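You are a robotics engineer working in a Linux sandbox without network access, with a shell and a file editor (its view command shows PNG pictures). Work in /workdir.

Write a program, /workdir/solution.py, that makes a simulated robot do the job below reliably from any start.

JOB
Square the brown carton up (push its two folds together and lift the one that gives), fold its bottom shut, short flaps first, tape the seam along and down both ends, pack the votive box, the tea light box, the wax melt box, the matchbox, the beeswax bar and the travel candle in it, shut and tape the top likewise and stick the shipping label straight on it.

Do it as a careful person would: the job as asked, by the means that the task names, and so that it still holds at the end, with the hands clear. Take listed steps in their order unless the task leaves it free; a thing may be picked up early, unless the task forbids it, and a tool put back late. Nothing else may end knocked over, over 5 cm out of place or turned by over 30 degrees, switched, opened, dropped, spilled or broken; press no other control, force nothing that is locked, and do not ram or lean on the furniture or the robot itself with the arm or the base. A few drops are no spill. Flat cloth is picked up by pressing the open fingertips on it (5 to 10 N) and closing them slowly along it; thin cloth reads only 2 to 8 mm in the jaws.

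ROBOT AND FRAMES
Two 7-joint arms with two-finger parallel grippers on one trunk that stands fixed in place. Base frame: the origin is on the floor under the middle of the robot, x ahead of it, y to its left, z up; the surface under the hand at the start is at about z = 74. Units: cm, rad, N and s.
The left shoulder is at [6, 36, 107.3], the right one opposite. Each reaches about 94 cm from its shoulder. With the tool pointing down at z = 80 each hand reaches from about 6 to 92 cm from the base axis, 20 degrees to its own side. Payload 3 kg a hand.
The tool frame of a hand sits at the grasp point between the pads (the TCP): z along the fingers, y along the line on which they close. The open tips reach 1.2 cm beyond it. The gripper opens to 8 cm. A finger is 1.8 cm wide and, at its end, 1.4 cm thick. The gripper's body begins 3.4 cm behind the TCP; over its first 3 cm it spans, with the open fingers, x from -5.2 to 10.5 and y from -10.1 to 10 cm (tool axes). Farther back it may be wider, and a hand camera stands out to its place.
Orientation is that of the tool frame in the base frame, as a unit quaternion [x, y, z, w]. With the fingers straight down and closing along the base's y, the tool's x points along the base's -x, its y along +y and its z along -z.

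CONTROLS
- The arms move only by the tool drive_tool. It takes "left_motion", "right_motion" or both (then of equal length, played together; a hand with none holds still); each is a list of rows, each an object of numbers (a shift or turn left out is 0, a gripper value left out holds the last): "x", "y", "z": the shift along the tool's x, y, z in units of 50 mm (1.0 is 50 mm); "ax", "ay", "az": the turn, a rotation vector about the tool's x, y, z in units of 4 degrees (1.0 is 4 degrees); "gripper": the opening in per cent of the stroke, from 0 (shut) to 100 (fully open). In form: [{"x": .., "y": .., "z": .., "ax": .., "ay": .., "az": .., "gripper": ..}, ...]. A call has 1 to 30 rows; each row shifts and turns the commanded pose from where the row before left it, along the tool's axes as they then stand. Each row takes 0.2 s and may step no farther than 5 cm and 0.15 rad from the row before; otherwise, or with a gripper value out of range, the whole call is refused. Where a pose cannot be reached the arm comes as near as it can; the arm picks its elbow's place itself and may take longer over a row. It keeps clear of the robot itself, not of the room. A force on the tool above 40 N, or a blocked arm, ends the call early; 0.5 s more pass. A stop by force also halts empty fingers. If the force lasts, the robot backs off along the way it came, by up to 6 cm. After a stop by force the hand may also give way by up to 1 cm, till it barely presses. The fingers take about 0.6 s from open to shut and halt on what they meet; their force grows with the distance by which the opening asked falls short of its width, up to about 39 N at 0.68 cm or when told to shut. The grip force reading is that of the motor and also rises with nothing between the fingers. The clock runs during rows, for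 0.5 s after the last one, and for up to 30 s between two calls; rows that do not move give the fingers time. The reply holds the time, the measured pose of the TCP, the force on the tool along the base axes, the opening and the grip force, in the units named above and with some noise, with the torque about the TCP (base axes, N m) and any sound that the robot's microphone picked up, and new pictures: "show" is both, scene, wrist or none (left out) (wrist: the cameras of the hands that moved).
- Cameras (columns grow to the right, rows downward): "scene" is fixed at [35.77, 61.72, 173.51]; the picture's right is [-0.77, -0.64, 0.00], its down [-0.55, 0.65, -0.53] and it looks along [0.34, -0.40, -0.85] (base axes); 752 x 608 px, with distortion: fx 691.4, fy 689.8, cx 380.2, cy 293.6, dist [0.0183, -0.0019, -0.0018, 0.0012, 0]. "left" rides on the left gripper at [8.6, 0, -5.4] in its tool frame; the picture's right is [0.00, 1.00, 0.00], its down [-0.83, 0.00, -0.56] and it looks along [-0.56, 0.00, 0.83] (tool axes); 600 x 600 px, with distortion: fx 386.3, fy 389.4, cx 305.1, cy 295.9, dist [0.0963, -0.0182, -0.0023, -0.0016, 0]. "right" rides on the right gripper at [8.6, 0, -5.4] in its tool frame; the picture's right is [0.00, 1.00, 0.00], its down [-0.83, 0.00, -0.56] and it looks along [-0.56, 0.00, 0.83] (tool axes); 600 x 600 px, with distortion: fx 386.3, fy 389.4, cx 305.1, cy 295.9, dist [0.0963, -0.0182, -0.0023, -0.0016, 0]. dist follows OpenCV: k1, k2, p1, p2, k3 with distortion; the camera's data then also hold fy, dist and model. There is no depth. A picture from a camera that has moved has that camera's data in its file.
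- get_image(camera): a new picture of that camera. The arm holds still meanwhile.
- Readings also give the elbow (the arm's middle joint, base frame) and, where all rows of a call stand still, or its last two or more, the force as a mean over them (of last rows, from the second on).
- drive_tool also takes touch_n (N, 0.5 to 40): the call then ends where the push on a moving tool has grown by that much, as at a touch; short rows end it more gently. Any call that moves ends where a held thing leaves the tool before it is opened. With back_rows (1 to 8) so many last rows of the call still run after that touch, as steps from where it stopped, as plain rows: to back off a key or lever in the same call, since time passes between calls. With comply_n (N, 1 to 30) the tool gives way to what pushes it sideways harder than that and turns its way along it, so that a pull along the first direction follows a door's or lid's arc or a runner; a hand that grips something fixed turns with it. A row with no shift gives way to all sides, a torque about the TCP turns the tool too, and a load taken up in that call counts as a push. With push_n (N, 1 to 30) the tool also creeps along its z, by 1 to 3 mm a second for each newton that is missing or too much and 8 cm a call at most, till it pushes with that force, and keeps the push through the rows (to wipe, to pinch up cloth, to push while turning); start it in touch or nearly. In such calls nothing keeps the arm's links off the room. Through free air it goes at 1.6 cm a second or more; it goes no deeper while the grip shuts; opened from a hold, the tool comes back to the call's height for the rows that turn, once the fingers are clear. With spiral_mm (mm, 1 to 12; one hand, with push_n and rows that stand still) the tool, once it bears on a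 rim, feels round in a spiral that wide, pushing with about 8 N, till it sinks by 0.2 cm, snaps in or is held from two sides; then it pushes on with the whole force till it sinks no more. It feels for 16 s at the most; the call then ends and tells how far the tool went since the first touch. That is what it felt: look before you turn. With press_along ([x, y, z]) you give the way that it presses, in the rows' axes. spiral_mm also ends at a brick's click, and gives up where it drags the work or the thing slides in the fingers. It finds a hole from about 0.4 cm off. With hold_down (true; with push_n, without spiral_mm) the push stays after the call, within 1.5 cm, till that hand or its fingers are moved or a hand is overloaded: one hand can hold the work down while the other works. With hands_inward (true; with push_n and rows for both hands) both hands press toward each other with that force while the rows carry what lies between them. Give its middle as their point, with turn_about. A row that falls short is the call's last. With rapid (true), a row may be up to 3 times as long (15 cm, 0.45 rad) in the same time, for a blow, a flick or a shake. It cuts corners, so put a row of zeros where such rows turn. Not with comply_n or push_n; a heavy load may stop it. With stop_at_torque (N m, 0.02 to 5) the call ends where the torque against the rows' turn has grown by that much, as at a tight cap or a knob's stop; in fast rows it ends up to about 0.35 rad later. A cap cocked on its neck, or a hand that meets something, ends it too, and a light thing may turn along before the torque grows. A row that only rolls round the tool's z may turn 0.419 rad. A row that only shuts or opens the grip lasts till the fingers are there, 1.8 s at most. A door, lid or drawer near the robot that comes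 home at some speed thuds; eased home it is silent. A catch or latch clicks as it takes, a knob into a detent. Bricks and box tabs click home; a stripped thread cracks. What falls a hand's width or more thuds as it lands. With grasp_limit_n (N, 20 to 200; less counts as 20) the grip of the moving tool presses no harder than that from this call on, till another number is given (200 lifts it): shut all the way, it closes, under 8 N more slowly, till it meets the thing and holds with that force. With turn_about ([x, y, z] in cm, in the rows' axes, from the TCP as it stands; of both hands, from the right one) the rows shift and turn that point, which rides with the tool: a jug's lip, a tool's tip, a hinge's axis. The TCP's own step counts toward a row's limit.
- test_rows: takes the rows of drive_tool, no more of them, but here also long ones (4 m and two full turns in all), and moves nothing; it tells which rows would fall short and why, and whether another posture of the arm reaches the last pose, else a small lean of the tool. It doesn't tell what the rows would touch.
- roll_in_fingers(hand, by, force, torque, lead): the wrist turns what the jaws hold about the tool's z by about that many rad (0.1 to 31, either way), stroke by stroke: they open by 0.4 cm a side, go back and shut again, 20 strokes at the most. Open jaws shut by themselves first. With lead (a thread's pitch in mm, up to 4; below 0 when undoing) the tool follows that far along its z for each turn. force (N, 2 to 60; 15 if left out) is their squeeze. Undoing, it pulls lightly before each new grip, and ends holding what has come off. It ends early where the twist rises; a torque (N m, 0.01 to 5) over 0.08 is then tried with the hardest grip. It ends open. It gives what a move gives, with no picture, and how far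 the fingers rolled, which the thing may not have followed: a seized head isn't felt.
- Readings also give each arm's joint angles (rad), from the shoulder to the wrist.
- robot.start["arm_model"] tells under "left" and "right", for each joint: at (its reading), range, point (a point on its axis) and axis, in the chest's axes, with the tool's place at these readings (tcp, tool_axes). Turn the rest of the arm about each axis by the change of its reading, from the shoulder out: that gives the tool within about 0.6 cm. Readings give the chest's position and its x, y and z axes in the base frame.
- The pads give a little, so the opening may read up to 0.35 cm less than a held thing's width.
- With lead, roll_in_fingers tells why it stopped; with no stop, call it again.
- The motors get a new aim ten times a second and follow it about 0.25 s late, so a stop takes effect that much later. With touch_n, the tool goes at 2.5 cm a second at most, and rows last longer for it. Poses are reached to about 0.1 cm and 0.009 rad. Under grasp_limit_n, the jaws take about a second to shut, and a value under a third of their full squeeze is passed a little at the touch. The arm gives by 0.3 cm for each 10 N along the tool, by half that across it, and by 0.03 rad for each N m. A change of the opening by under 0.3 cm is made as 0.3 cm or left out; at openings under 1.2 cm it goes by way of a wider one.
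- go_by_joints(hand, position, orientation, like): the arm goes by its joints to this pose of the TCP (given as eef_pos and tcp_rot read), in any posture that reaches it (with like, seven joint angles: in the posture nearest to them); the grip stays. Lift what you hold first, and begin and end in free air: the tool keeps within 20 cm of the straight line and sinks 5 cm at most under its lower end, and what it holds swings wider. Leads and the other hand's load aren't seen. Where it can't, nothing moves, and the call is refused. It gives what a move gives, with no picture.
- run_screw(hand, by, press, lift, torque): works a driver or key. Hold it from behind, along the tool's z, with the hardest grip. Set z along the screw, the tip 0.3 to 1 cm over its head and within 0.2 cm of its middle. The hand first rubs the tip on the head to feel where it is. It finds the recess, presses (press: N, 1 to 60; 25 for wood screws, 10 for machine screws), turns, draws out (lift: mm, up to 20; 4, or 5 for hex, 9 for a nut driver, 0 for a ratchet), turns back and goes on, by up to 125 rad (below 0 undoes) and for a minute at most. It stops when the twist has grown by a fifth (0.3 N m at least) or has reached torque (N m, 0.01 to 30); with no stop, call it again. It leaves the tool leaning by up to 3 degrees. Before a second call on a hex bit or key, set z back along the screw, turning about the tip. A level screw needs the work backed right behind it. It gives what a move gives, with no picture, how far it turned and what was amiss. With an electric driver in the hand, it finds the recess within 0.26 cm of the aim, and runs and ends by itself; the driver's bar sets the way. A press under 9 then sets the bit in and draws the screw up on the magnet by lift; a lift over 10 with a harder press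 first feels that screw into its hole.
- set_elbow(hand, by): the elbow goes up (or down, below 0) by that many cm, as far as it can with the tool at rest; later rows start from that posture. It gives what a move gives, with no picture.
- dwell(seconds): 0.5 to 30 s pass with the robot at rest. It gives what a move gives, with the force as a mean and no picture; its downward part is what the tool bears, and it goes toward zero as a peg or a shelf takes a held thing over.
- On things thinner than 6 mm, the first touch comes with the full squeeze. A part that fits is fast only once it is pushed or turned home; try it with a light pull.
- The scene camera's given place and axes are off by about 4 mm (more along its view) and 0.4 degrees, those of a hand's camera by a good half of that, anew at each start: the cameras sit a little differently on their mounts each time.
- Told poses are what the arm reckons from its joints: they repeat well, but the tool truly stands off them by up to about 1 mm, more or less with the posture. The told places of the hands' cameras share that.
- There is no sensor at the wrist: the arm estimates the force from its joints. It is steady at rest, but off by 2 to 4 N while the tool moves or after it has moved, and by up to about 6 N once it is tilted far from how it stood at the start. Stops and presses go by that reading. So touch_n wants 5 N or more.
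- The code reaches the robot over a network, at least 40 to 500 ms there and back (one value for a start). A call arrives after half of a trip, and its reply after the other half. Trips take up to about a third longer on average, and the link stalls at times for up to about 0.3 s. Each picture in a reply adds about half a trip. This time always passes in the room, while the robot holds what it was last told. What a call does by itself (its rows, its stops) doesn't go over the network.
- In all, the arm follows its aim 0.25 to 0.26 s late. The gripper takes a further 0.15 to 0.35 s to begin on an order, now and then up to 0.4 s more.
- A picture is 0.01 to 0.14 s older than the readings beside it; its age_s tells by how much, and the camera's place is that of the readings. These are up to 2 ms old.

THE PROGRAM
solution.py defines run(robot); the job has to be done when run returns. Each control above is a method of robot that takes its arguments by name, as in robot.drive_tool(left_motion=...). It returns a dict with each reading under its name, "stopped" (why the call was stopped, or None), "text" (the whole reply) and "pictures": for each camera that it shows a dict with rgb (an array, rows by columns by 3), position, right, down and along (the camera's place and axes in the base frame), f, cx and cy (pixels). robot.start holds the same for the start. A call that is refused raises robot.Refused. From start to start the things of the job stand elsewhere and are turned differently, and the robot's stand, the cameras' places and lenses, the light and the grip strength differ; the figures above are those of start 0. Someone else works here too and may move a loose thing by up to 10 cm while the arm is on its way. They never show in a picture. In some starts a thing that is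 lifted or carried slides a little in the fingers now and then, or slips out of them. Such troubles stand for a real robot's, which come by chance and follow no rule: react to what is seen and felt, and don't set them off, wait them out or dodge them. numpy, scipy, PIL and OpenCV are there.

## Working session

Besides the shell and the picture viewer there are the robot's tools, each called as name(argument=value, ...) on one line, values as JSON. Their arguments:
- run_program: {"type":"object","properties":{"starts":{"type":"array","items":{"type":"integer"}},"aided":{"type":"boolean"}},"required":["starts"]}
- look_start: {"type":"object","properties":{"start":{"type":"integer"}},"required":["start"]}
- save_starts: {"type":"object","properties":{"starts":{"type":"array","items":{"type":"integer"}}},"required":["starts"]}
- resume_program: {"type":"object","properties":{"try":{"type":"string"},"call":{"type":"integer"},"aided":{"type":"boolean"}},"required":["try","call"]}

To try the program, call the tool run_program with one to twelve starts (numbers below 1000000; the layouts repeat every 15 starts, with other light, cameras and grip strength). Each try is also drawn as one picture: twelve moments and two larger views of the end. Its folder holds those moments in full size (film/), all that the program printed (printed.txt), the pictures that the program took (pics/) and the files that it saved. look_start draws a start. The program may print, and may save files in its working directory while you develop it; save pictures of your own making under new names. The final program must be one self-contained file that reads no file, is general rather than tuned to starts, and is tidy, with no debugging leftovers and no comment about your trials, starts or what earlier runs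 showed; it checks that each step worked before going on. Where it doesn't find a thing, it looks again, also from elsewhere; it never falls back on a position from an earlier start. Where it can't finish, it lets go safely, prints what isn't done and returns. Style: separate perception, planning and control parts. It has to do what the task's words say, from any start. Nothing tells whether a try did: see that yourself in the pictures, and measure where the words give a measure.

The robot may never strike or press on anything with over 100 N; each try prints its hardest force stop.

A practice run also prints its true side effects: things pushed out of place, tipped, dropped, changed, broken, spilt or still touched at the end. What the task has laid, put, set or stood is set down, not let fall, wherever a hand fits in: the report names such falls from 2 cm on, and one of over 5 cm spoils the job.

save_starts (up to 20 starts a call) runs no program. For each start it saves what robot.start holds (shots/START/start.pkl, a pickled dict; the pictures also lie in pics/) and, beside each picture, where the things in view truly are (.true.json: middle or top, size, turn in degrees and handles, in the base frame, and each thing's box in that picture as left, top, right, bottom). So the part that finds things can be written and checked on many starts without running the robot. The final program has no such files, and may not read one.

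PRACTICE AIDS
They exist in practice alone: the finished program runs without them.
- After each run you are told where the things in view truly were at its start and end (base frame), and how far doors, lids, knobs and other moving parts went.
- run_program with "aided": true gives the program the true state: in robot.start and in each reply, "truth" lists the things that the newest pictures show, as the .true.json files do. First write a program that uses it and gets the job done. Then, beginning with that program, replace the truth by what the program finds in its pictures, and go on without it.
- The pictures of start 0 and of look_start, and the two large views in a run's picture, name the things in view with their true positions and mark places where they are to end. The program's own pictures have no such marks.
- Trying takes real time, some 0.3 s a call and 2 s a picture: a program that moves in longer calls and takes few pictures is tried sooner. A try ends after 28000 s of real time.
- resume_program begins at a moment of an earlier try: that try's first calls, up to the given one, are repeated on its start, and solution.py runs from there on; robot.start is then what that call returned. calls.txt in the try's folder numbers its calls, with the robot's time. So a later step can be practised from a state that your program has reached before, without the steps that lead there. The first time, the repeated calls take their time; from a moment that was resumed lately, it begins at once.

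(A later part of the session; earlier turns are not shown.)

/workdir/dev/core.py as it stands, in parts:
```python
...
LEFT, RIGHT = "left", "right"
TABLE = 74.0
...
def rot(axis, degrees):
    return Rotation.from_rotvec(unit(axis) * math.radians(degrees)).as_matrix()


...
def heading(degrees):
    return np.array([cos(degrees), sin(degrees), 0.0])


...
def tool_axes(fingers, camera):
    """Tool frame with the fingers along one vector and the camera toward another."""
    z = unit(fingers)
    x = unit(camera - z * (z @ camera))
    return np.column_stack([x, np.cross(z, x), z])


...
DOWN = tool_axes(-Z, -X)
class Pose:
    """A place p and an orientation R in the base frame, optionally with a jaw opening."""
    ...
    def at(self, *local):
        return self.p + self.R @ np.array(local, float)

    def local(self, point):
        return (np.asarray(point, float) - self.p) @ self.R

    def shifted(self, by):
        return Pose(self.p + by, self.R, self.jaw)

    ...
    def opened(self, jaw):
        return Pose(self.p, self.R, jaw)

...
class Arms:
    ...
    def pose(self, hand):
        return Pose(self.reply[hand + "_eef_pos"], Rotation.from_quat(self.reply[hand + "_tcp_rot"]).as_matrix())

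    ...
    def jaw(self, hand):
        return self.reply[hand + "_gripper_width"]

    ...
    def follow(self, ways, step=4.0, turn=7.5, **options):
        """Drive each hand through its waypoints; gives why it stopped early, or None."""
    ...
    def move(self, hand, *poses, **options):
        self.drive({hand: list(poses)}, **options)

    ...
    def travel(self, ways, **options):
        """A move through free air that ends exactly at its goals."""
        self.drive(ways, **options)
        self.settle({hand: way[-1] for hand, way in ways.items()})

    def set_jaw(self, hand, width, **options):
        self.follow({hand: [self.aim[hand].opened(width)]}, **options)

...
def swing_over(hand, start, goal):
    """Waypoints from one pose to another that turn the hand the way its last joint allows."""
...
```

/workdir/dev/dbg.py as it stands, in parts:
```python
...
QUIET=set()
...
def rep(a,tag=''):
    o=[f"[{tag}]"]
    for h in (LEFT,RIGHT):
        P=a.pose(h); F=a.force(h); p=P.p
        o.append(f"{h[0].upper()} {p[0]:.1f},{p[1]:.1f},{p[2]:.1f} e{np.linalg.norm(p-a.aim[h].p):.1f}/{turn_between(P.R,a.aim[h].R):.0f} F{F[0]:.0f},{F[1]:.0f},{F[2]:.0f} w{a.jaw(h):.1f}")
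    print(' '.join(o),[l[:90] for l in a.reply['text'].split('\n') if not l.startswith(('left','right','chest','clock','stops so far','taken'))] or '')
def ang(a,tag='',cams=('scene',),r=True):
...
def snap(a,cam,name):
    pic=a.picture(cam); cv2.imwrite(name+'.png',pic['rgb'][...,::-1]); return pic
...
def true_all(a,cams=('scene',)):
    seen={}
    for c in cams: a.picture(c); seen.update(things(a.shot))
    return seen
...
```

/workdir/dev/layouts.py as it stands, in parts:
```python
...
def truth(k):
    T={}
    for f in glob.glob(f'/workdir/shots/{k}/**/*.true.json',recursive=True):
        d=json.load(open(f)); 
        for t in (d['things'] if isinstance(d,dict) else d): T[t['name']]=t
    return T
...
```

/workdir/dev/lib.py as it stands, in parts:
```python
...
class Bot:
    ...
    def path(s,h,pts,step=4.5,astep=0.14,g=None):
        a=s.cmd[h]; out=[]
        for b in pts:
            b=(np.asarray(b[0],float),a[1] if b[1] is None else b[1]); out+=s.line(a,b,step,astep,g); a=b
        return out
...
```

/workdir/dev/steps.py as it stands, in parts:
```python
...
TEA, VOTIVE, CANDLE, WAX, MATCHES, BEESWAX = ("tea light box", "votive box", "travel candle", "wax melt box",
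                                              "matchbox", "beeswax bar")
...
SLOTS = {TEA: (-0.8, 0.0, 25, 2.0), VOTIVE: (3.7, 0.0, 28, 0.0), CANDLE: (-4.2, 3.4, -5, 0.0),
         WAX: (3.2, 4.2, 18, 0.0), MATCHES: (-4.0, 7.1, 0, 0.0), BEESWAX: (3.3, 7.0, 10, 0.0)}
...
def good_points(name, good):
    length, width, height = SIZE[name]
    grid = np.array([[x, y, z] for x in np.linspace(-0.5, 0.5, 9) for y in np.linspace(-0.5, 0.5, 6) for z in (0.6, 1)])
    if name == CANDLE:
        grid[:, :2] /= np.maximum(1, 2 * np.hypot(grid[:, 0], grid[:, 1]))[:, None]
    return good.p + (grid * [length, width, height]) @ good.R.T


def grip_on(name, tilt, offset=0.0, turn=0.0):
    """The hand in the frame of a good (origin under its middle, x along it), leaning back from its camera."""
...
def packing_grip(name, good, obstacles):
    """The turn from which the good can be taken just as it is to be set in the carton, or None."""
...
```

```bash
cd /workdir; cat dev/dbg.py; cat solution.py; cat dev/lib.py
```

```text
from core import *
import traceback
QUIET=set()
def things(r):
    T=r.get('truth',[]); return {t['name']:t for t in (T['things'] if isinstance(T,dict) else T)}
def rep(a,tag=''):
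    o=[f"[{tag}]"]
    for h in (LEFT,RIGHT):
        P=a.pose(h); F=a.force(h); p=P.p
        o.append(f"{h[0].upper()} {p[0]:.1f},{p[1]:.1f},{p[2]:.1f} e{np.linalg.norm(p-a.aim[h].p):.1f}/{turn_between(P.R,a.aim[h].R):.0f} F{F[0]:.0f},{F[1]:.0f},{F[2]:.0f} w{a.jaw(h):.1f}")
    print(' '.join(o),[l[:90] for l in a.reply['text'].split('\n') if not l.startswith(('left','right','chest','clock','stops so far','taken'))] or '')
def ang(a,tag='',cams=('scene',),r=True):
    if r: rep(a,tag)
    seen={}
    for c in cams: a.picture(c); seen.update(things(a.shot))
    o=[]
    for n,t in seen.items():
        if 'now' in t:
            if ('wall' in n and 'back' not in n) or ('flap' in n and abs(t['now'])>2.5 and not QUIET & {n.split()[3]}):
                o.append(''.join(w[0] if w not in('back','bottom') else w[:2] for w in n.split()[2:])+f"={t['now']:.0f}")
        elif n=='brown carton': o.append(f"C{t['centre']} y{t['yaw']:.0f} t{t['tilt']}")
    print('   ',' '.join(sorted(o))); return seen
def snap(a,cam,name):
    pic=a.picture(cam); cv2.imwrite(name+'.png',pic['rgb'][...,::-1]); return pic
def guarded(f):
    def run(robot):
        a=Arms(robot)
        try: f(a)
        except Failed as e:
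            print('FAILED',str(e)[:160],[f'{t.name}:{t.lineno}' for t in traceback.extract_tb(e.__traceback__)][1:-1]); ang(a,'fail')
    return run
def true_box(a,seen=None):
    "standing carton: Pose on the table under the middle, x = long axis (toward +y), and skew"
    if seen is None:
        a.picture('scene'); seen=things(a.shot)
    c=seen['brown carton']; t=np.array(seen['brown carton inside']['top']); yaw=wrap(c['yaw']-90,180)+90
    w=[s['now'] for n,s in seen.items() if n.endswith(('left wall','right wall'))]
    th=w[0] if w else 180-seen['brown carton back wall']['now']
    return Pose([t[0],t[1],TABLE],rot(Z,yaw)),th
def said(r): return ' | '.join(l[:330] for l in r['text'].split('\n') if not l.startswith(('left_','right_','chest','clock','stops so far','taken')) and 'joints allow' not in l)
def test(a,ways,tag=''):
    r=a.robot.test_rows(**{h+'_motion':a._rows(h,w) for h,w in a._fill(ways,12,25).items()}); print('T',tag,said(r))
def true_all(a,cams=('scene',)):
    seen={}
    for c in cams: a.picture(c); seen.update(things(a.shot))
    return seen
def wall_angle(seen):
    w=[s['now'] for n,s in seen.items() if n.endswith(('left wall','right wall'))]
    return w[0] if w else 180-seen['brown carton back wall']['now']
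def true_lying(a,seen=None):
    seen=seen or true_all(a); c=seen['brown carton']; axis=heading(c['yaw']+90)
    return np.array([*c['centre'][:2],74.35])-11*np.cross(Z,axis),axis,wall_angle(seen)
def true_rim(a,z,seen=None):
    "standing carton: rim pose, e1 away from robot"
    seen=seen or true_all(a); c=seen['brown carton']; th=wall_angle(seen)
    e1=heading(wrap(c['yaw'],180)); f=np.array([*c['centre'][:2],z]); e2=np.cross(Z,e1)
    t=[np.array([*s['centre'][:2],z]) for n,s in seen.items() if n.endswith('wall')][0]; n=np.sign((t-f)@e2)
    return Pose(f+n*e2*(0.2+8*sin(th))+heading(c['yaw'])*8*cos(th),rot(Z,bearing(e1))),th
def jt(a): print('   q',*[h[0]+str(np.round(np.degrees(a.joints(h))).astype(int).tolist()) for h in (LEFT,RIGHT)])
import sys
sys.path.insert(0,'/workdir/dev')
from steps import *
from layouts import truth
from lib import look_pose
@guarded
def run(arms):
    QUIET.add('bottom')
    floor=Pose([63.2,8.75,74.4],rot(Z,0)); T=truth(1)
    arms.move(RIGHT,*swing_over(RIGHT,arms.aim[RIGHT],Pose([52,-22,106],tool_axes(-Z,heading(-120)))))
    for name in SLOTS:
        t=T[name]; pack(arms,name,Pose([*t['centre'][:2],74],rot(Z,t['yaw'])),floor)
    arms.move(LEFT,*swing_over(LEFT,arms.aim[LEFT],Pose([66,9,104],DOWN))); snap(arms,'left','all'); ang(arms,'end',('left',))
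import numpy as np, cv2, math
from scipy.spatial.transform import Rotation as Rot
def unit(v):
    v=np.asarray(v,float); return v/np.linalg.norm(v)
def rot(axis,deg): return Rot.from_rotvec(unit(axis)*math.radians(deg)).as_matrix()
def frame(z,y=None,x=None):
    z=unit(z)
    if y is not None:
        y=np.asarray(y,float); y=unit(y-z*(y@z)); x=np.cross(y,z)
    else:
        x=np.asarray(x,float); x=unit(x-z*(x@z)); y=np.cross(z,x)
    return np.column_stack([x,y,z])
DOWN=frame([0,0,-1],y=[0,1,0])
def look_pose(cam,target,up):
    along=unit(np.subtract(target,cam)); up=np.asarray(up,float)
    down=-unit(up-along*(up@along)); right=np.cross(down,along)
    C=np.column_stack([right,down,along]); Ct=np.array([[0,1,0],[-0.83,0,-0.56],[-0.56,0,0.83]]).T
    Ct/=np.linalg.norm(Ct,axis=0)
    R=C@Ct.T
    return np.asarray(cam,float)-R@np.array([8.6,0,-5.4]),R
class Bot:
    def __init__(s,robot):
        s.r=robot; s.last=robot.start; s.cmd={}; s.n=0
        for h in ('left','right'): s.cmd[h]=s.pose(h)
    def pose(s,h): return np.array(s.last[h+'_eef_pos'],float),Rot.from_quat(s.last[h+'_tcp_rot']).as_matrix()
    def force(s,h): return np.array(s.last[h+'_force'],float)
    def rows(s,h,way):
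        p,R=s.cmd[h]; out=[]
        for w in way:
            q,Q=w[0],w[1]
            d=R.T@(q-p)/5; a=Rot.from_matrix(R.T@Q).as_rotvec()/math.radians(4)
            row=dict(x=d[0],y=d[1],z=d[2],ax=a[0],ay=a[1],az=a[2]); row={k:float(v) for k,v in row.items()}
            if len(w)>2 and w[2] is not None: row['gripper']=float(np.clip(w[2]/8*100,0,100))
            out.append(row); p,R=q,Q
        return out
    def play(s,ways,show=None,**kw):
        n=max(len(w) for w in ways.values())
        ways={h:list(w)+[w[-1]]*(n-len(w)) for h,w in ways.items()}
        for i in range(0,n,30):
            a={h+'_motion':s.rows(h,w[i:i+30]) for h,w in ways.items()}
            if show and i+30>=n: a['show']=show
            s.last=s.r.drive_tool(**a,**kw)
            for h,w in ways.items(): s.cmd[h]=w[i:i+30][-1][:2]
            if s.last['stopped']:
                print('STOP',s.last['stopped'][:110])
                for h in ways: s.cmd[h]=s.pose(h)
                break
            for h in ways:
                p,R=s.pose(h)
                if np.linalg.norm(p-s.cmd[h][0])>1.2 or Rot.from_matrix(R.T@s.cmd[h][1]).magnitude()>0.12:
                    print('SHORT',h,np.round(s.cmd[h][0],1),np.round(p,1),[l for l in s.last['text'].split('\n') if not l.startswith(('left','right','chest','clock'))]); s.cmd[h]=(p,R)
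        return s.last
    def line(s,a,b,step=4.5,astep=0.14,g=None,n=None):
        (p,R),(q,Q)=a,b; q=np.asarray(q,float); v=Rot.from_matrix(R.T@Q).as_rotvec()
        n=n or max(1,math.ceil(np.linalg.norm(q-p)/step),math.ceil(np.linalg.norm(v)/astep))
        return [(p+(q-p)*k/n,R@Rot.from_rotvec(v*k/n).as_matrix(),g) for k in range(1,n+1)]
    def path(s,h,pts,step=4.5,astep=0.14,g=None):
        a=s.cmd[h]; out=[]
        for b in pts:
            b=(np.asarray(b[0],float),a[1] if b[1] is None else b[1]); out+=s.line(a,b,step,astep,g); a=b
        return out
    def move(s,h,p,R=None,step=4.5,g=None,**kw): return s.play({h:s.path(h,[(p,R)],step,g=g)},**kw)
    def grip(s,h,g,**kw): return s.play({h:[s.cmd[h]+(g,)]},**kw)
    def rep(s,tag=''):
        o=[f"[{tag}] t={s.last['clock']:.1f}"]
        for h in ('left','right'):
            p,R=s.pose(h); e=p-s.cmd[h][0]; ea=np.degrees(Rot.from_matrix(R@s.cmd[h][1].T).magnitude())
            F=s.force(h); o.append(f"{h[0].upper()} {p[0]:.1f},{p[1]:.1f},{p[2]:.1f} e{np.linalg.norm(e):.1f}/{ea:.0f} F{F[0]:.0f},{F[1]:.0f},{F[2]:.0f} w{s.last[h+'_gripper_width']:.1f}")
        print(' '.join(o))
    def snap(s,cam,name):
        s.last_pic=s.r.get_image(camera=cam); pic=s.last_pic['pictures'][cam]
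        cv2.imwrite(name+'.png',pic['rgb'][...,::-1]); return pic
import json
def load_pic(base):
    d=json.load(open(base+'.json')); d['rgb']=cv2.imread(base+'.png')[...,::-1].copy(); return d
def project(pic,P):
    P=np.asarray(P,float); d=P-np.array(pic['position']); z=d@np.array(pic['along'])
    z=np.where(z>0.1,z,np.nan); x=d@np.array(pic['right'])/z; y=d@np.array(pic['down'])/z
    k1,k2,p1,p2,k3=pic.get('dist',[0]*5); r=x*x+y*y; r=np.where(r<2.2,r,np.nan); g=1+k1*r+k2*r*r+k3*r**3
    return np.stack([pic['f']*(x*g+2*p1*x*y+p2*(r+2*x*x))+pic['cx'],pic.get('fy',pic['f'])*(y*g+p1*(r+2*y*y)+2*p2*x*y)+pic['cy']],-1)
def rays(pic,uv):
    K=np.array([[pic['f'],0,pic['cx']],[0,pic.get('fy',pic['f']),pic['cy']],[0,0,1]])
    n=cv2.undistortPoints(np.asarray(uv,float).reshape(-1,1,2),K,np.array(pic.get('dist',[0]*5),float)).reshape(-1,2)
    return n[:,:1]*np.array(pic['right'])+n[:,1:]*np.array(pic['down'])+np.array(pic['along'])
def rectify(pic,o,u,v,ur,vr,res=20,grid=True):
    "plane o+a*u+b*v; a to the right, b upward"
    a=np.arange(ur[0],ur[1],1/res); b=np.arange(vr[1],vr[0],-1/res); A,B=np.meshgrid(a,b)
    uv=np.nan_to_num(project(pic,np.asarray(o,float)+A[...,None]*np.asarray(u,float)+B[...,None]*np.asarray(v,float)),nan=-9).astype(np.float32)
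    im=cv2.remap(pic['rgb'],uv[...,0],uv[...,1],cv2.INTER_CUBIC)[...,::-1].copy()
    if grid:
        for x in range(math.ceil(ur[0]),int(ur[1])+1):
            for y in range(math.ceil(vr[0]),int(vr[1])+1):
                cv2.circle(im,(int((x-ur[0])*res),int((vr[1]-y)*res)),2 if x%5==0 and y%5==0 else 1,(0,255,0) if x%5==0 or y%5==0 else (255,255,0),-1)
        for x in range(math.ceil(ur[0]),int(ur[1])+1):
            if x%5==0: cv2.putText(im,str(x),(int((x-ur[0])*res),im.shape[0]-4),0,0.45,(0,0,255),1)
        for y in range(math.ceil(vr[0]),int(vr[1])+1):
            if y%5==0: cv2.putText(im,str(y),(2,int((vr[1]-y)*res)),0,0.45,(0,0,255),1)
    return im
def angles(b,cams=('scene',)):
    seen={}
    for c in cams:
        r=b.r.get_image(camera=c); T=r.get('truth',[])
        for t in (T['things'] if isinstance(T,dict) else T): seen[t['name']]=t
    o=[]
    for n,t in seen.items():
        if 'now' in t: o.append(''.join(w[0] if w not in('back','bottom') else w[:2] for w in n.split()[2:])+f"={t['now']:.0f}") if ('wall' in n and 'back' not in n) or ('flap' in n and abs(t['now'])>1) else None
        elif n=='brown carton': o.append(f"C{t['centre']} y{t['yaw']:.0f} t{t['tilt']}")
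    print('   ',' '.join(sorted(o))); return seen

Z=np.array([0,0,1.]);X=np.array([1.,0,0]);Y=np.array([0,1.,0])
def extra(b): return [l for l in b.last['text'].split('\n') if not l.startswith(('left_','right_','chest','clock'))]
ROLLER=np.array([14.2,-5.1,0]); GRIP=np.array([-4.2,-1.7,0])
def gunR(travel,th):
    t=unit(travel); th=math.radians(th)
    u=-math.cos(th)*t-math.sin(th)*Z; v=-math.sin(th)*t+math.cos(th)*Z
    return np.column_stack([u,v,np.cross(u,v)])
def tool(roller,G): return np.asarray(roller,float)+G@(GRIP-ROLLER),G@DOWN
def things(r):
    T=r.get('truth',[]); return {t['name']:t for t in (T['things'] if isinstance(T,dict) else T)}
```

```bash
cd /workdir; cat dev/clear.py | head -70; python - <<'E'
import json
d=json.load(open('shots/1/pics/000_scene.true.json')) if __import__('os').path.exists('shots/1/pics/000_scene.true.json') else None
import glob; print(glob.glob('shots/1/*')+glob.glob('shots/1/*/*'))
E
cat dev/layouts.py | head -30; cat dev/mont.py; ls runs | wc -l; du -sh runs; df -h /workdir | tail -1
```

```text
from core import *
def boxes(jaw=0):
    h=jaw/2
    return {'body':([-2.9,-10.2,-11],[2.9,10.2,-3.4]),'box':([-5.2,-1.5,-8.2],[-2.5,1.5,-4.5]),'cam':([7.6,-1.4,-8.4],[11.1,1.4,-5.1]),
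     'strut':([2.5,-0.8,-11],[9.5,0.8,-8]),'wrist':([-4.3,-4.3,-25],[4.3,4.3,-11]),
     'f1':([-0.9,h,-2.4],[0.9,h+1.4,1.2]),'f2':([-0.9,-h-1.4,-2.4],[0.9,-h,1.2]),'g1':([-1.05,h,-3.4],[1.05,h+2.6,-1.6]),'g2':([-1.05,-h-2.6,-3.4],[1.05,-h,-1.6])}
def dist(P,pts,jaw=0,skip=()):
    q=P.local(pts); o={}
    for n,(lo,hi) in boxes(jaw).items():
        if n in skip: continue
        d=np.maximum(np.array(lo)-q,q-np.array(hi)); o[n]=(np.linalg.norm(np.maximum(d,0),axis=1)+np.minimum(d.max(1),0)).min()-0.18
    return o
def rect(o,u,v,step=0.5):
    o,u,v=map(lambda t:np.array(t,float),(o,u,v))
    a=np.linspace(0,1,int(np.linalg.norm(u)/step)+2); b=np.linspace(0,1,int(np.linalg.norm(v)/step)+2)
    return (o+a[:,None,None]*u+b[None,:,None]*v).reshape(-1,3)
def carton(s1=0,s2=0,l1=0,l2=0):
    "origin: centre at the long flaps' hinge level; s1 at +x, l1 at +y"
    p={}
    for n,sg,a in (('s1',1,s1),('s2',-1,s2)):
        p[n]=rect([sg*11.17,-7.7,-0.4],[0,15.4,0],[-sg*8*sin(a),0,8*cos(a)]); p['w'+n]=rect([sg*11.17,-8,-0.4],[0,16,0],[0,0,-9.4])
    for n,sg,a in (('l1',1,l1),('l2',-1,l2)):
        p[n]=rect([-11,sg*8.17,0],[22,0,0],[0,-sg*8*sin(a),8*cos(a)]); p['w'+n]=rect([-11,sg*8.17,0],[22,0,0],[0,0,-10.2])
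    return p
def tip_corners(jaw=0):
    h=jaw/2+1.4; return np.array([[x,y,1.2] for x in(-.9,.9) for y in(-h,h)])
def cloud(P,jaw=0):
    o=[]
    for n,(lo,hi) in boxes(jaw).items():
        g=np.meshgrid(*[np.linspace(a,b,max(2,int((b-a)/1.0)+1)) for a,b in zip(lo,hi)]); o.append(np.stack(g,-1).reshape(-1,3))
    return np.vstack(o)@P.R.T+P.p
def gap(A,ja,B,jb):
    d=dist(A,cloud(B,jb),ja); k=min(d,key=d.get); return f'{d[k]:.1f}{k}'
['shots/1/start.pkl', 'shots/1/pics', 'shots/1/pics/000_scene.png', 'shots/1/pics/000_left.json', 'shots/1/pics/000_left.png', 'shots/1/pics/000_scene.json', 'shots/1/pics/000_scene.true.json', 'shots/1/pics/000_right.true.json', 'shots/1/pics/000_right.png', 'shots/1/pics/000_left.true.json', 'shots/1/pics/000_right.json']
import json,glob,numpy as np,cv2,math
def truth(k):
    T={}
    for f in glob.glob(f'/workdir/shots/{k}/**/*.true.json',recursive=True):
        d=json.load(open(f)); 
        for t in (d['things'] if isinstance(d,dict) else d): T[t['name']]=t
    return T
if __name__=='__main__':
    S=2.6; tiles=[]
    col={'votive':(160,40,140),'tea':(200,110,20),'wax':(40,150,40),'matchbox':(30,30,220),'beeswax':(0,220,240),'travel':(60,160,200),'red':(0,90,255),'label':(60,60,60),'shipping':(255,255,255),'leaflet':(230,230,230)}
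    for k in range(15):
        im=np.full((int(75*S),int(135*S),3),170,np.uint8); P=lambda x,y:(int((78-y)*S),int((120-x)*S))
        for y in range(-50,80,10): cv2.line(im,P(45,y),P(120,y),(150,150,150) if y else (90,90,90),1)
        for x in range(50,120,10): cv2.line(im,P(x,-57),P(x,78),(150,150,150),1)
        T=truth(k)
        def box(c,yaw,u0,u1,v0,v1,color,th=-1):
            a=math.radians(yaw); u=np.array([math.cos(a),math.sin(a)]); v=np.array([-u[1],u[0]])
            cv2.drawContours(im,[np.array([P(*(np.array(c[:2])+u*p+v*q)) for p,q in((u0,v0),(u1,v0),(u1,v1),(u0,v1))])],0,color,th)
        c=T['brown carton']; box(c['centre'],c['yaw'],-11,27,-13.1,13.1,(90,130,170),1)
        for n,t in T.items():
            w=n.split()[0]
            if w=='red':
                box(t['centre'],t['yaw'],-15.3,-2.3,-2.8,-0.6,col[w]); box(t['centre'],t['yaw'],-1.5,9.1,-4.4,6.2,col[w]); box(t['centre'],t['yaw'],9,15.3,-6.2,-2,col[w])
            elif w in col and 'size' in t: s=t['size']; box(t['centre'],t['yaw'],-s[0]/2,s[0]/2,-s[1]/2,s[1]/2,col[w])
        cv2.putText(im,str(k),(3,14),0,0.5,(0,0,0),1); tiles.append(im)
    tiles.append(np.zeros_like(im))
    cv2.imwrite('/workdir/dev/m.png',np.vstack([np.hstack(tiles[i:i+4]) for i in range(0,16,4)]))
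import sys,cv2,numpy as np
# usage: mont.py cols width files...
cols=int(sys.argv[1]); W=int(sys.argv[2]); ims=[]
for f in sys.argv[3:]:
    crop=None
    if ':' in f: f,c=f.split(':'); crop=[int(v) for v in c.split(',')]
    im=cv2.imread(f)
    if crop: im=im[crop[1]:crop[3],crop[0]:crop[2]]
    im=cv2.resize(im,(W,int(im.shape[0]*W/im.shape[1])),interpolation=cv2.INTER_AREA if W<im.shape[1] else cv2.INTER_CUBIC)
    cv2.putText(im,f.split('/')[-1][:-4],(3,14),0,0.45,(0,255,255),1); ims.append(im)
rows=[]
for i in range(0,len(ims),cols):
    r=ims[i:i+cols]; H=max(x.shape[0] for x in r); o=np.zeros((H,W*cols,3),np.uint8)
    for k,x in enumerate(r): o[:x.shape[0],k*W:(k+1)*W]=x
    rows.append(o)
cv2.imwrite('/workdir/dev/m.png',np.vstack(rows))
49
458M	runs
/dev/vda        252G  1.9G   80G   3% /
```

```bash
cd /workdir; cat >> dev/steps.py <<'E'


def above(pose, height=101.0):
    return Pose([*pose.p[:2], height], pose.R, pose.jaw)


def pick(arms, name, good, grip):
    for _ in range(3):
        grasp = good * grip
        grasp = grasp.opened(min(grasp.jaw, 8))
        hover = grasp.shifted(-8 * grasp.R[:, 2])
        arms.travel({LEFT: swing_over(LEFT, arms.aim[LEFT], above(hover, max(arms.aim[LEFT].p[2], hover.p[2]))) + [hover]})
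        t = true_all(arms, ('left',))[name]
        seen = Pose([*t['centre'][:2], TABLE], rot(Z, t['yaw']))
        moved = np.linalg.norm(seen.p - good.p); good = seen
        if moved < 1: break
        print('moved', name, moved)
    grasp = (good * grip).opened(None)
    arms.move(LEFT, grasp.shifted(-4 * grasp.R[:, 2]), grasp, step=1.5)
    arms.set_jaw(LEFT, 0, grasp_limit_n=20)
    print(name, 'jaw', arms.jaw(LEFT))
    arms.move(LEFT, grasp.shifted(4 * Z), step=1.5)


def set_down(arms, name, goal):
    arms.travel({LEFT: [goal.shifted(2 * Z)]}, step=2)
    why = arms.follow({LEFT: [goal.shifted(0.1 * Z)]}, step=0.5, touch_n=10)
    rep(arms, name)
    arms.set_jaw(LEFT, arms.jaw(LEFT) + 1.5)


def pack(arms, name, good, grip, floor):
    side, level = SLOTS[name][:2]
    pick(arms, name, good, grip)
    goal = (floor * Pose([0, side, level], rot(Z, 90)) * grip_on(name, *SLOTS[name][2:])).opened(None)
    arms.move(LEFT, above(arms.aim[LEFT]), *swing_over(LEFT, above(arms.aim[LEFT]), above(goal)))
    set_down(arms, name, goal)
    if name == TEA:
        R = goal.R
        start, end = Pose(floor.at(0, 5.0, 4.2), R), Pose(floor.at(0, 1.2, 4.2), R)
        arms.move(LEFT, goal.shifted(3.5 * Z), step=1)
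        arms.move(LEFT, start.shifted(2.5 * Z).opened(0), start, step=1)
        arms.move(LEFT, end, step=0.5); rep(arms, 'pushed')
        arms.move(LEFT, end.shifted(floor.R[:, 1] + Z), step=1)
    arms.move(LEFT, arms.aim[LEFT].shifted(4 * Z), step=1)
    arms.move(LEFT, above(arms.aim[LEFT]))
E
cat > solution.py <<'E'
import sys
sys.path.insert(0,'/workdir/dev')
from steps import *
from layouts import truth
@guarded
def run(arms):
    QUIET.add('bottom')
    floor=Pose([63.2,8.75,74.4],rot(Z,0)); T=truth(1)
    goods={n:Pose([*T[n]['centre'][:2],74],rot(Z,T[n]['yaw'])) for n in SLOTS}
    arms.move(RIGHT,*swing_over(RIGHT,arms.aim[RIGHT],Pose([52,-22,106],tool_axes(-Z,heading(-120)))))
    for name in SLOTS:
        good=goods.pop(name)
        obs=np.vstack([good_points(n,g) for n,g in goods.items()]+[[[0,0,0]]])
        grip=packing_grip(name,good,obs)
        if grip is None: print('no grip',name,good.p); continue
        pack(arms,name,good,grip,floor)
        s=true_all(arms,('left',)); print({n[:3]:(np.round(floor.local(s[n]['centre']),1).tolist(),s[n]['yaw']) for n in SLOTS if n in s and n not in goods})
    arms.move(LEFT,*swing_over(LEFT,arms.aim[LEFT],Pose([66,9,104],DOWN))); snap(arms,'left','all'); ang(arms,'end',('left',))
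E
```

```text
(no output)
```

resume_program(try="049_start1", call=157, aided=true)

```text
start 1: the program ran to its end; ended at 545 s after 89 calls; force stops 0; side effects: none; picture: runs/051_start1/film.png
truly, at the start (base frame, cm): brown carton middle [73.0, 18.0, 74.2], turned -90.0 degrees; votive box middle [73.2, 57.1, 76.1], turned 25.0 degrees; brown carton inside top [68.5, 18.0, 82.3], turned -90.0 degrees; tea light box middle [73.5, 46.4, 75.7], turned -29.0 degrees; wax melt box middle [85.4, 47.4, 75.4], turned -173.0 degrees; matchbox middle [67.3, 34.0, 74.9], turned -155.0 degrees; beeswax bar middle [86.1, 36.8, 75.1], turned -153.0 degrees; travel candle middle [65.2, 56.2, 75.8], turned 12.0 degrees; shipping label middle [77.5, -34.0, 81.5], turned -90.0 degrees; red tape gun middle [73.9, -19.1, 76.9], turned 10.0 degrees; brown carton right bottom flap middle [64.3, -1.0, 74.5], turned to -0.0 degrees (shut 90.0, open 0.0); brown carton right wall middle [73.0, -1.0, 74.5], turned to 2.0 degrees (shut 90.0, open 0.0); brown carton back bottom flap middle [63.9, 2.0, 75.1], turned to 0.0 degrees (shut 90.0, open 0.0); brown carton back wall middle [73.0, 2.0, 75.1], turned to 178.0 degrees (shut 90.0, open 0.0); brown carton right top flap middle [81.7, -1.0, 74.5], turned to -0.0 degrees (shut 90.0, open 0.0); brown carton back top flap middle [82.1, 2.0, 75.1], turned to 0.0 degrees (shut 90.0, open 0.0)
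truly, at the end (base frame, cm): brown carton middle [63.1, 16.8, 79.2], turned 0.0 degrees; votive box middle [63.2, 12.6, 76.5], turned 89.0 degrees; tea light box middle [63.2, 5.2, 76.1], turned -90.0 degrees; wax melt box middle [63.2, 11.9, 80.0], turned -90.0 degrees; matchbox middle [63.2, 4.7, 82.4], turned -90.0 degrees; beeswax bar middle [63.1, 12.1, 82.5], turned -90.0 degrees; travel candle middle [63.1, 4.6, 79.6], turned -14.0 degrees; shipping label middle [77.5, -34.0, 81.5], turned -90.0 degrees; brown carton right top flap middle [74.3, 8.7, 88.0], turned to 1.2 degrees (shut 90.0, open 0.0); brown carton front top flap middle [63.1, 20.3, 86.5], turned to -57.3 degrees (shut 90.0, open 0.0); brown carton left top flap middle [52.0, 8.7, 88.0], turned to -0.0 degrees (shut 90.0, open 0.0); brown carton back top flap middle [63.3, -3.0, 86.5], turned to -57.9 degrees (shut 90.0, open 0.0); brown carton right wall middle [74.4, 8.6, 79.2], turned to 88.9 degrees (shut 90.0, open 0.0); brown carton back wall middle [63.3, 0.5, 79.2], turned to 91.1 degrees (shut 90.0, open 0.0); brown carton left wall middle [52.0, 8.7, 79.2], turned to 88.9 degrees (shut 90.0, open 0.0); brown carton right bottom flap middle [70.3, 8.6, 74.6], turned to 89.9 degrees (shut 90.0, open 0.0)
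truly, parts that move: brown carton right bottom flap turns from 90 (shut) to 0 (open) degrees: -0 at the start, -0 to 89.9 on the way, 89.9 at the end; brown carton right wall turns from 90 (shut) to 0 (open) degrees: 2 at the start, 2 to 88.9 on the way, 88.9 at the end; brown carton back bottom flap turns from 90 (shut) to 0 (open) degrees: 0 at the start, 0 to 90.1 on the way, 90.1 at the end; brown carton back wall turns from 90 (shut) to 0 (open) degrees: 178 at the start, 91.1 to 178 on the way, 91.1 at the end; brown carton right top flap turns from 90 (shut) to 0 (open) degrees: -0 at the start, -0 to 1.2 on the way, 1.2 at the end; brown carton back top flap turns from 90 (shut) to 0 (open) degrees: 0 at the start, -58 to 0 on the way, -57.9 at the end; brown carton front top flap turns from 90 (shut) to 0 (open) degrees: -57.3 at the start, -57.3 to -57.3 on the way, -57.3 at the end; brown carton left top flap turns from 90 (shut) to 0 (open) degrees: -0 at the start, -0 to -0 on the way, -0 at the end
tea light box jaw 4.12
[tea light box] L 63.2,9.9,77.2 e0.1/0 F1,2,0 w4.1 R 52.0,-21.9,106.0 e0.1/0 F0,-0,2 w0.0 
[pushed] L 63.2,10.0,78.6 e0.0/0 F1,1,0 w0.0 R 52.0,-21.9,106.0 e0.1/0 F0,-0,2 w0.0 
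{'tea': ([0.0, -3.6, 1.7], -90.0)}
moved votive box 5.20864665724217
votive box jaw 4.71
[votive box] L 63.2,12.5,78.0 e0.1/0 F-0,-1,2 w4.7 R 52.0,-21.9,106.0 e0.1/0 F0,-0,1 w0.0 
{'tea': ([0.0, -3.6, 1.7], -90.0), 'vot': ([0.0, 3.8, 2.1], 89.0)}
travel candle jaw 5.43
[travel candle] L 63.2,4.6,81.0 e0.1/0 F1,1,2 w5.5 R 52.0,-21.9,106.0 e0.1/0 F0,-0,1 w0.0 
{'tea': ([0.0, -3.6, 1.7], -90.0), 'vot': ([0.0, 3.8, 2.1], 89.0), 'tra': ([-0.1, -4.2, 5.2], -14.0)}
wax melt box jaw 4.9
[wax melt box] L 63.2,12.0,80.8 e0.0/0 F0,1,-1 w4.9 R 52.0,-21.9,106.0 e0.1/0 F0,-1,2 w0.0 
{'vot': ([0.0, 3.8, 2.1], 89.0), 'tra': ([-0.1, -4.2, 5.2], -14.0), 'wax': ([0.0, 3.2, 5.6], -90.0)}
matchbox jaw 3.74
[matchbox] L 63.2,4.8,83.0 e0.0/0 F-2,1,2 w3.8 R 52.0,-21.9,106.0 e0.1/0 F-1,-0,2 w0.0 
{'tea': ([0.0, -3.6, 1.7], -90.0), 'vot': ([0.0, 3.8, 2.1], 89.0), 'tra': ([-0.1, -4.2, 5.2], -14.0), 'wax': ([0.0, 3.2, 5.6], -90.0), 'mat': ([0.0, -4.0, 8.0], -90.0)}
beeswax bar jaw 3.0
[beeswax bar] L 63.2,12.1,83.1 e0.1/0 F-0,1,1 w3.0 R 52.0,-21.9,106.0 e0.1/0 F-1,0,1 w0.0 
{'vot': ([0.0, 3.8, 2.1], 89.0), 'tra': ([-0.1, -4.2, 5.2], -14.0), 'wax': ([0.0, 3.2, 5.6], -90.0), 'mat': ([0.0, -4.0, 8.0], -90.0), 'bee': ([-0.1, 3.4, 8.1], -90.0)}
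[end] L 65.9,9.1,103.9 e0.1/0 F0,-1,1 w4.5 R 52.0,-21.9,106.0 e0.1/0 F-0,-1,2 w0.0 
    C[63.1, 16.8, 79.2] y0 t90 batf=-58 ftf=-57 lw=89 rw=89
```

```bash
cd /workdir; tail -3 runs/051_start1/calls.txt | cut -c1-150; ls runs/051_start1/pics | head -50 | tr '\n' ' '; f=$(ls runs/051_start1/pics/*left.png); python dev/mont.py 4 330 $(echo $f | tr ' ' '\n' | head -12 | tail -11) runs/051_start1/all.png
```

```text
244 543.4 s drive_tool
245 543.8 s get_image
246 544.3 s get_image
201_scene.json 201_scene.png 205_left.json 205_left.png 221_left.json 221_left.png 225_left.json 225_left.png 227_left.json 227_left.png 239_left.json 239_left.png 241_left.json 241_left.png 253_left.json 253_left.png 255_left.json 255_left.png 267_left.json 267_left.png 269_left.json 269_left.png 280_left.json 280_left.png 283_left.json 283_left.png 294_left.json 294_left.png 296_left.json 296_left.png 297_left.json 297_left.png 
```

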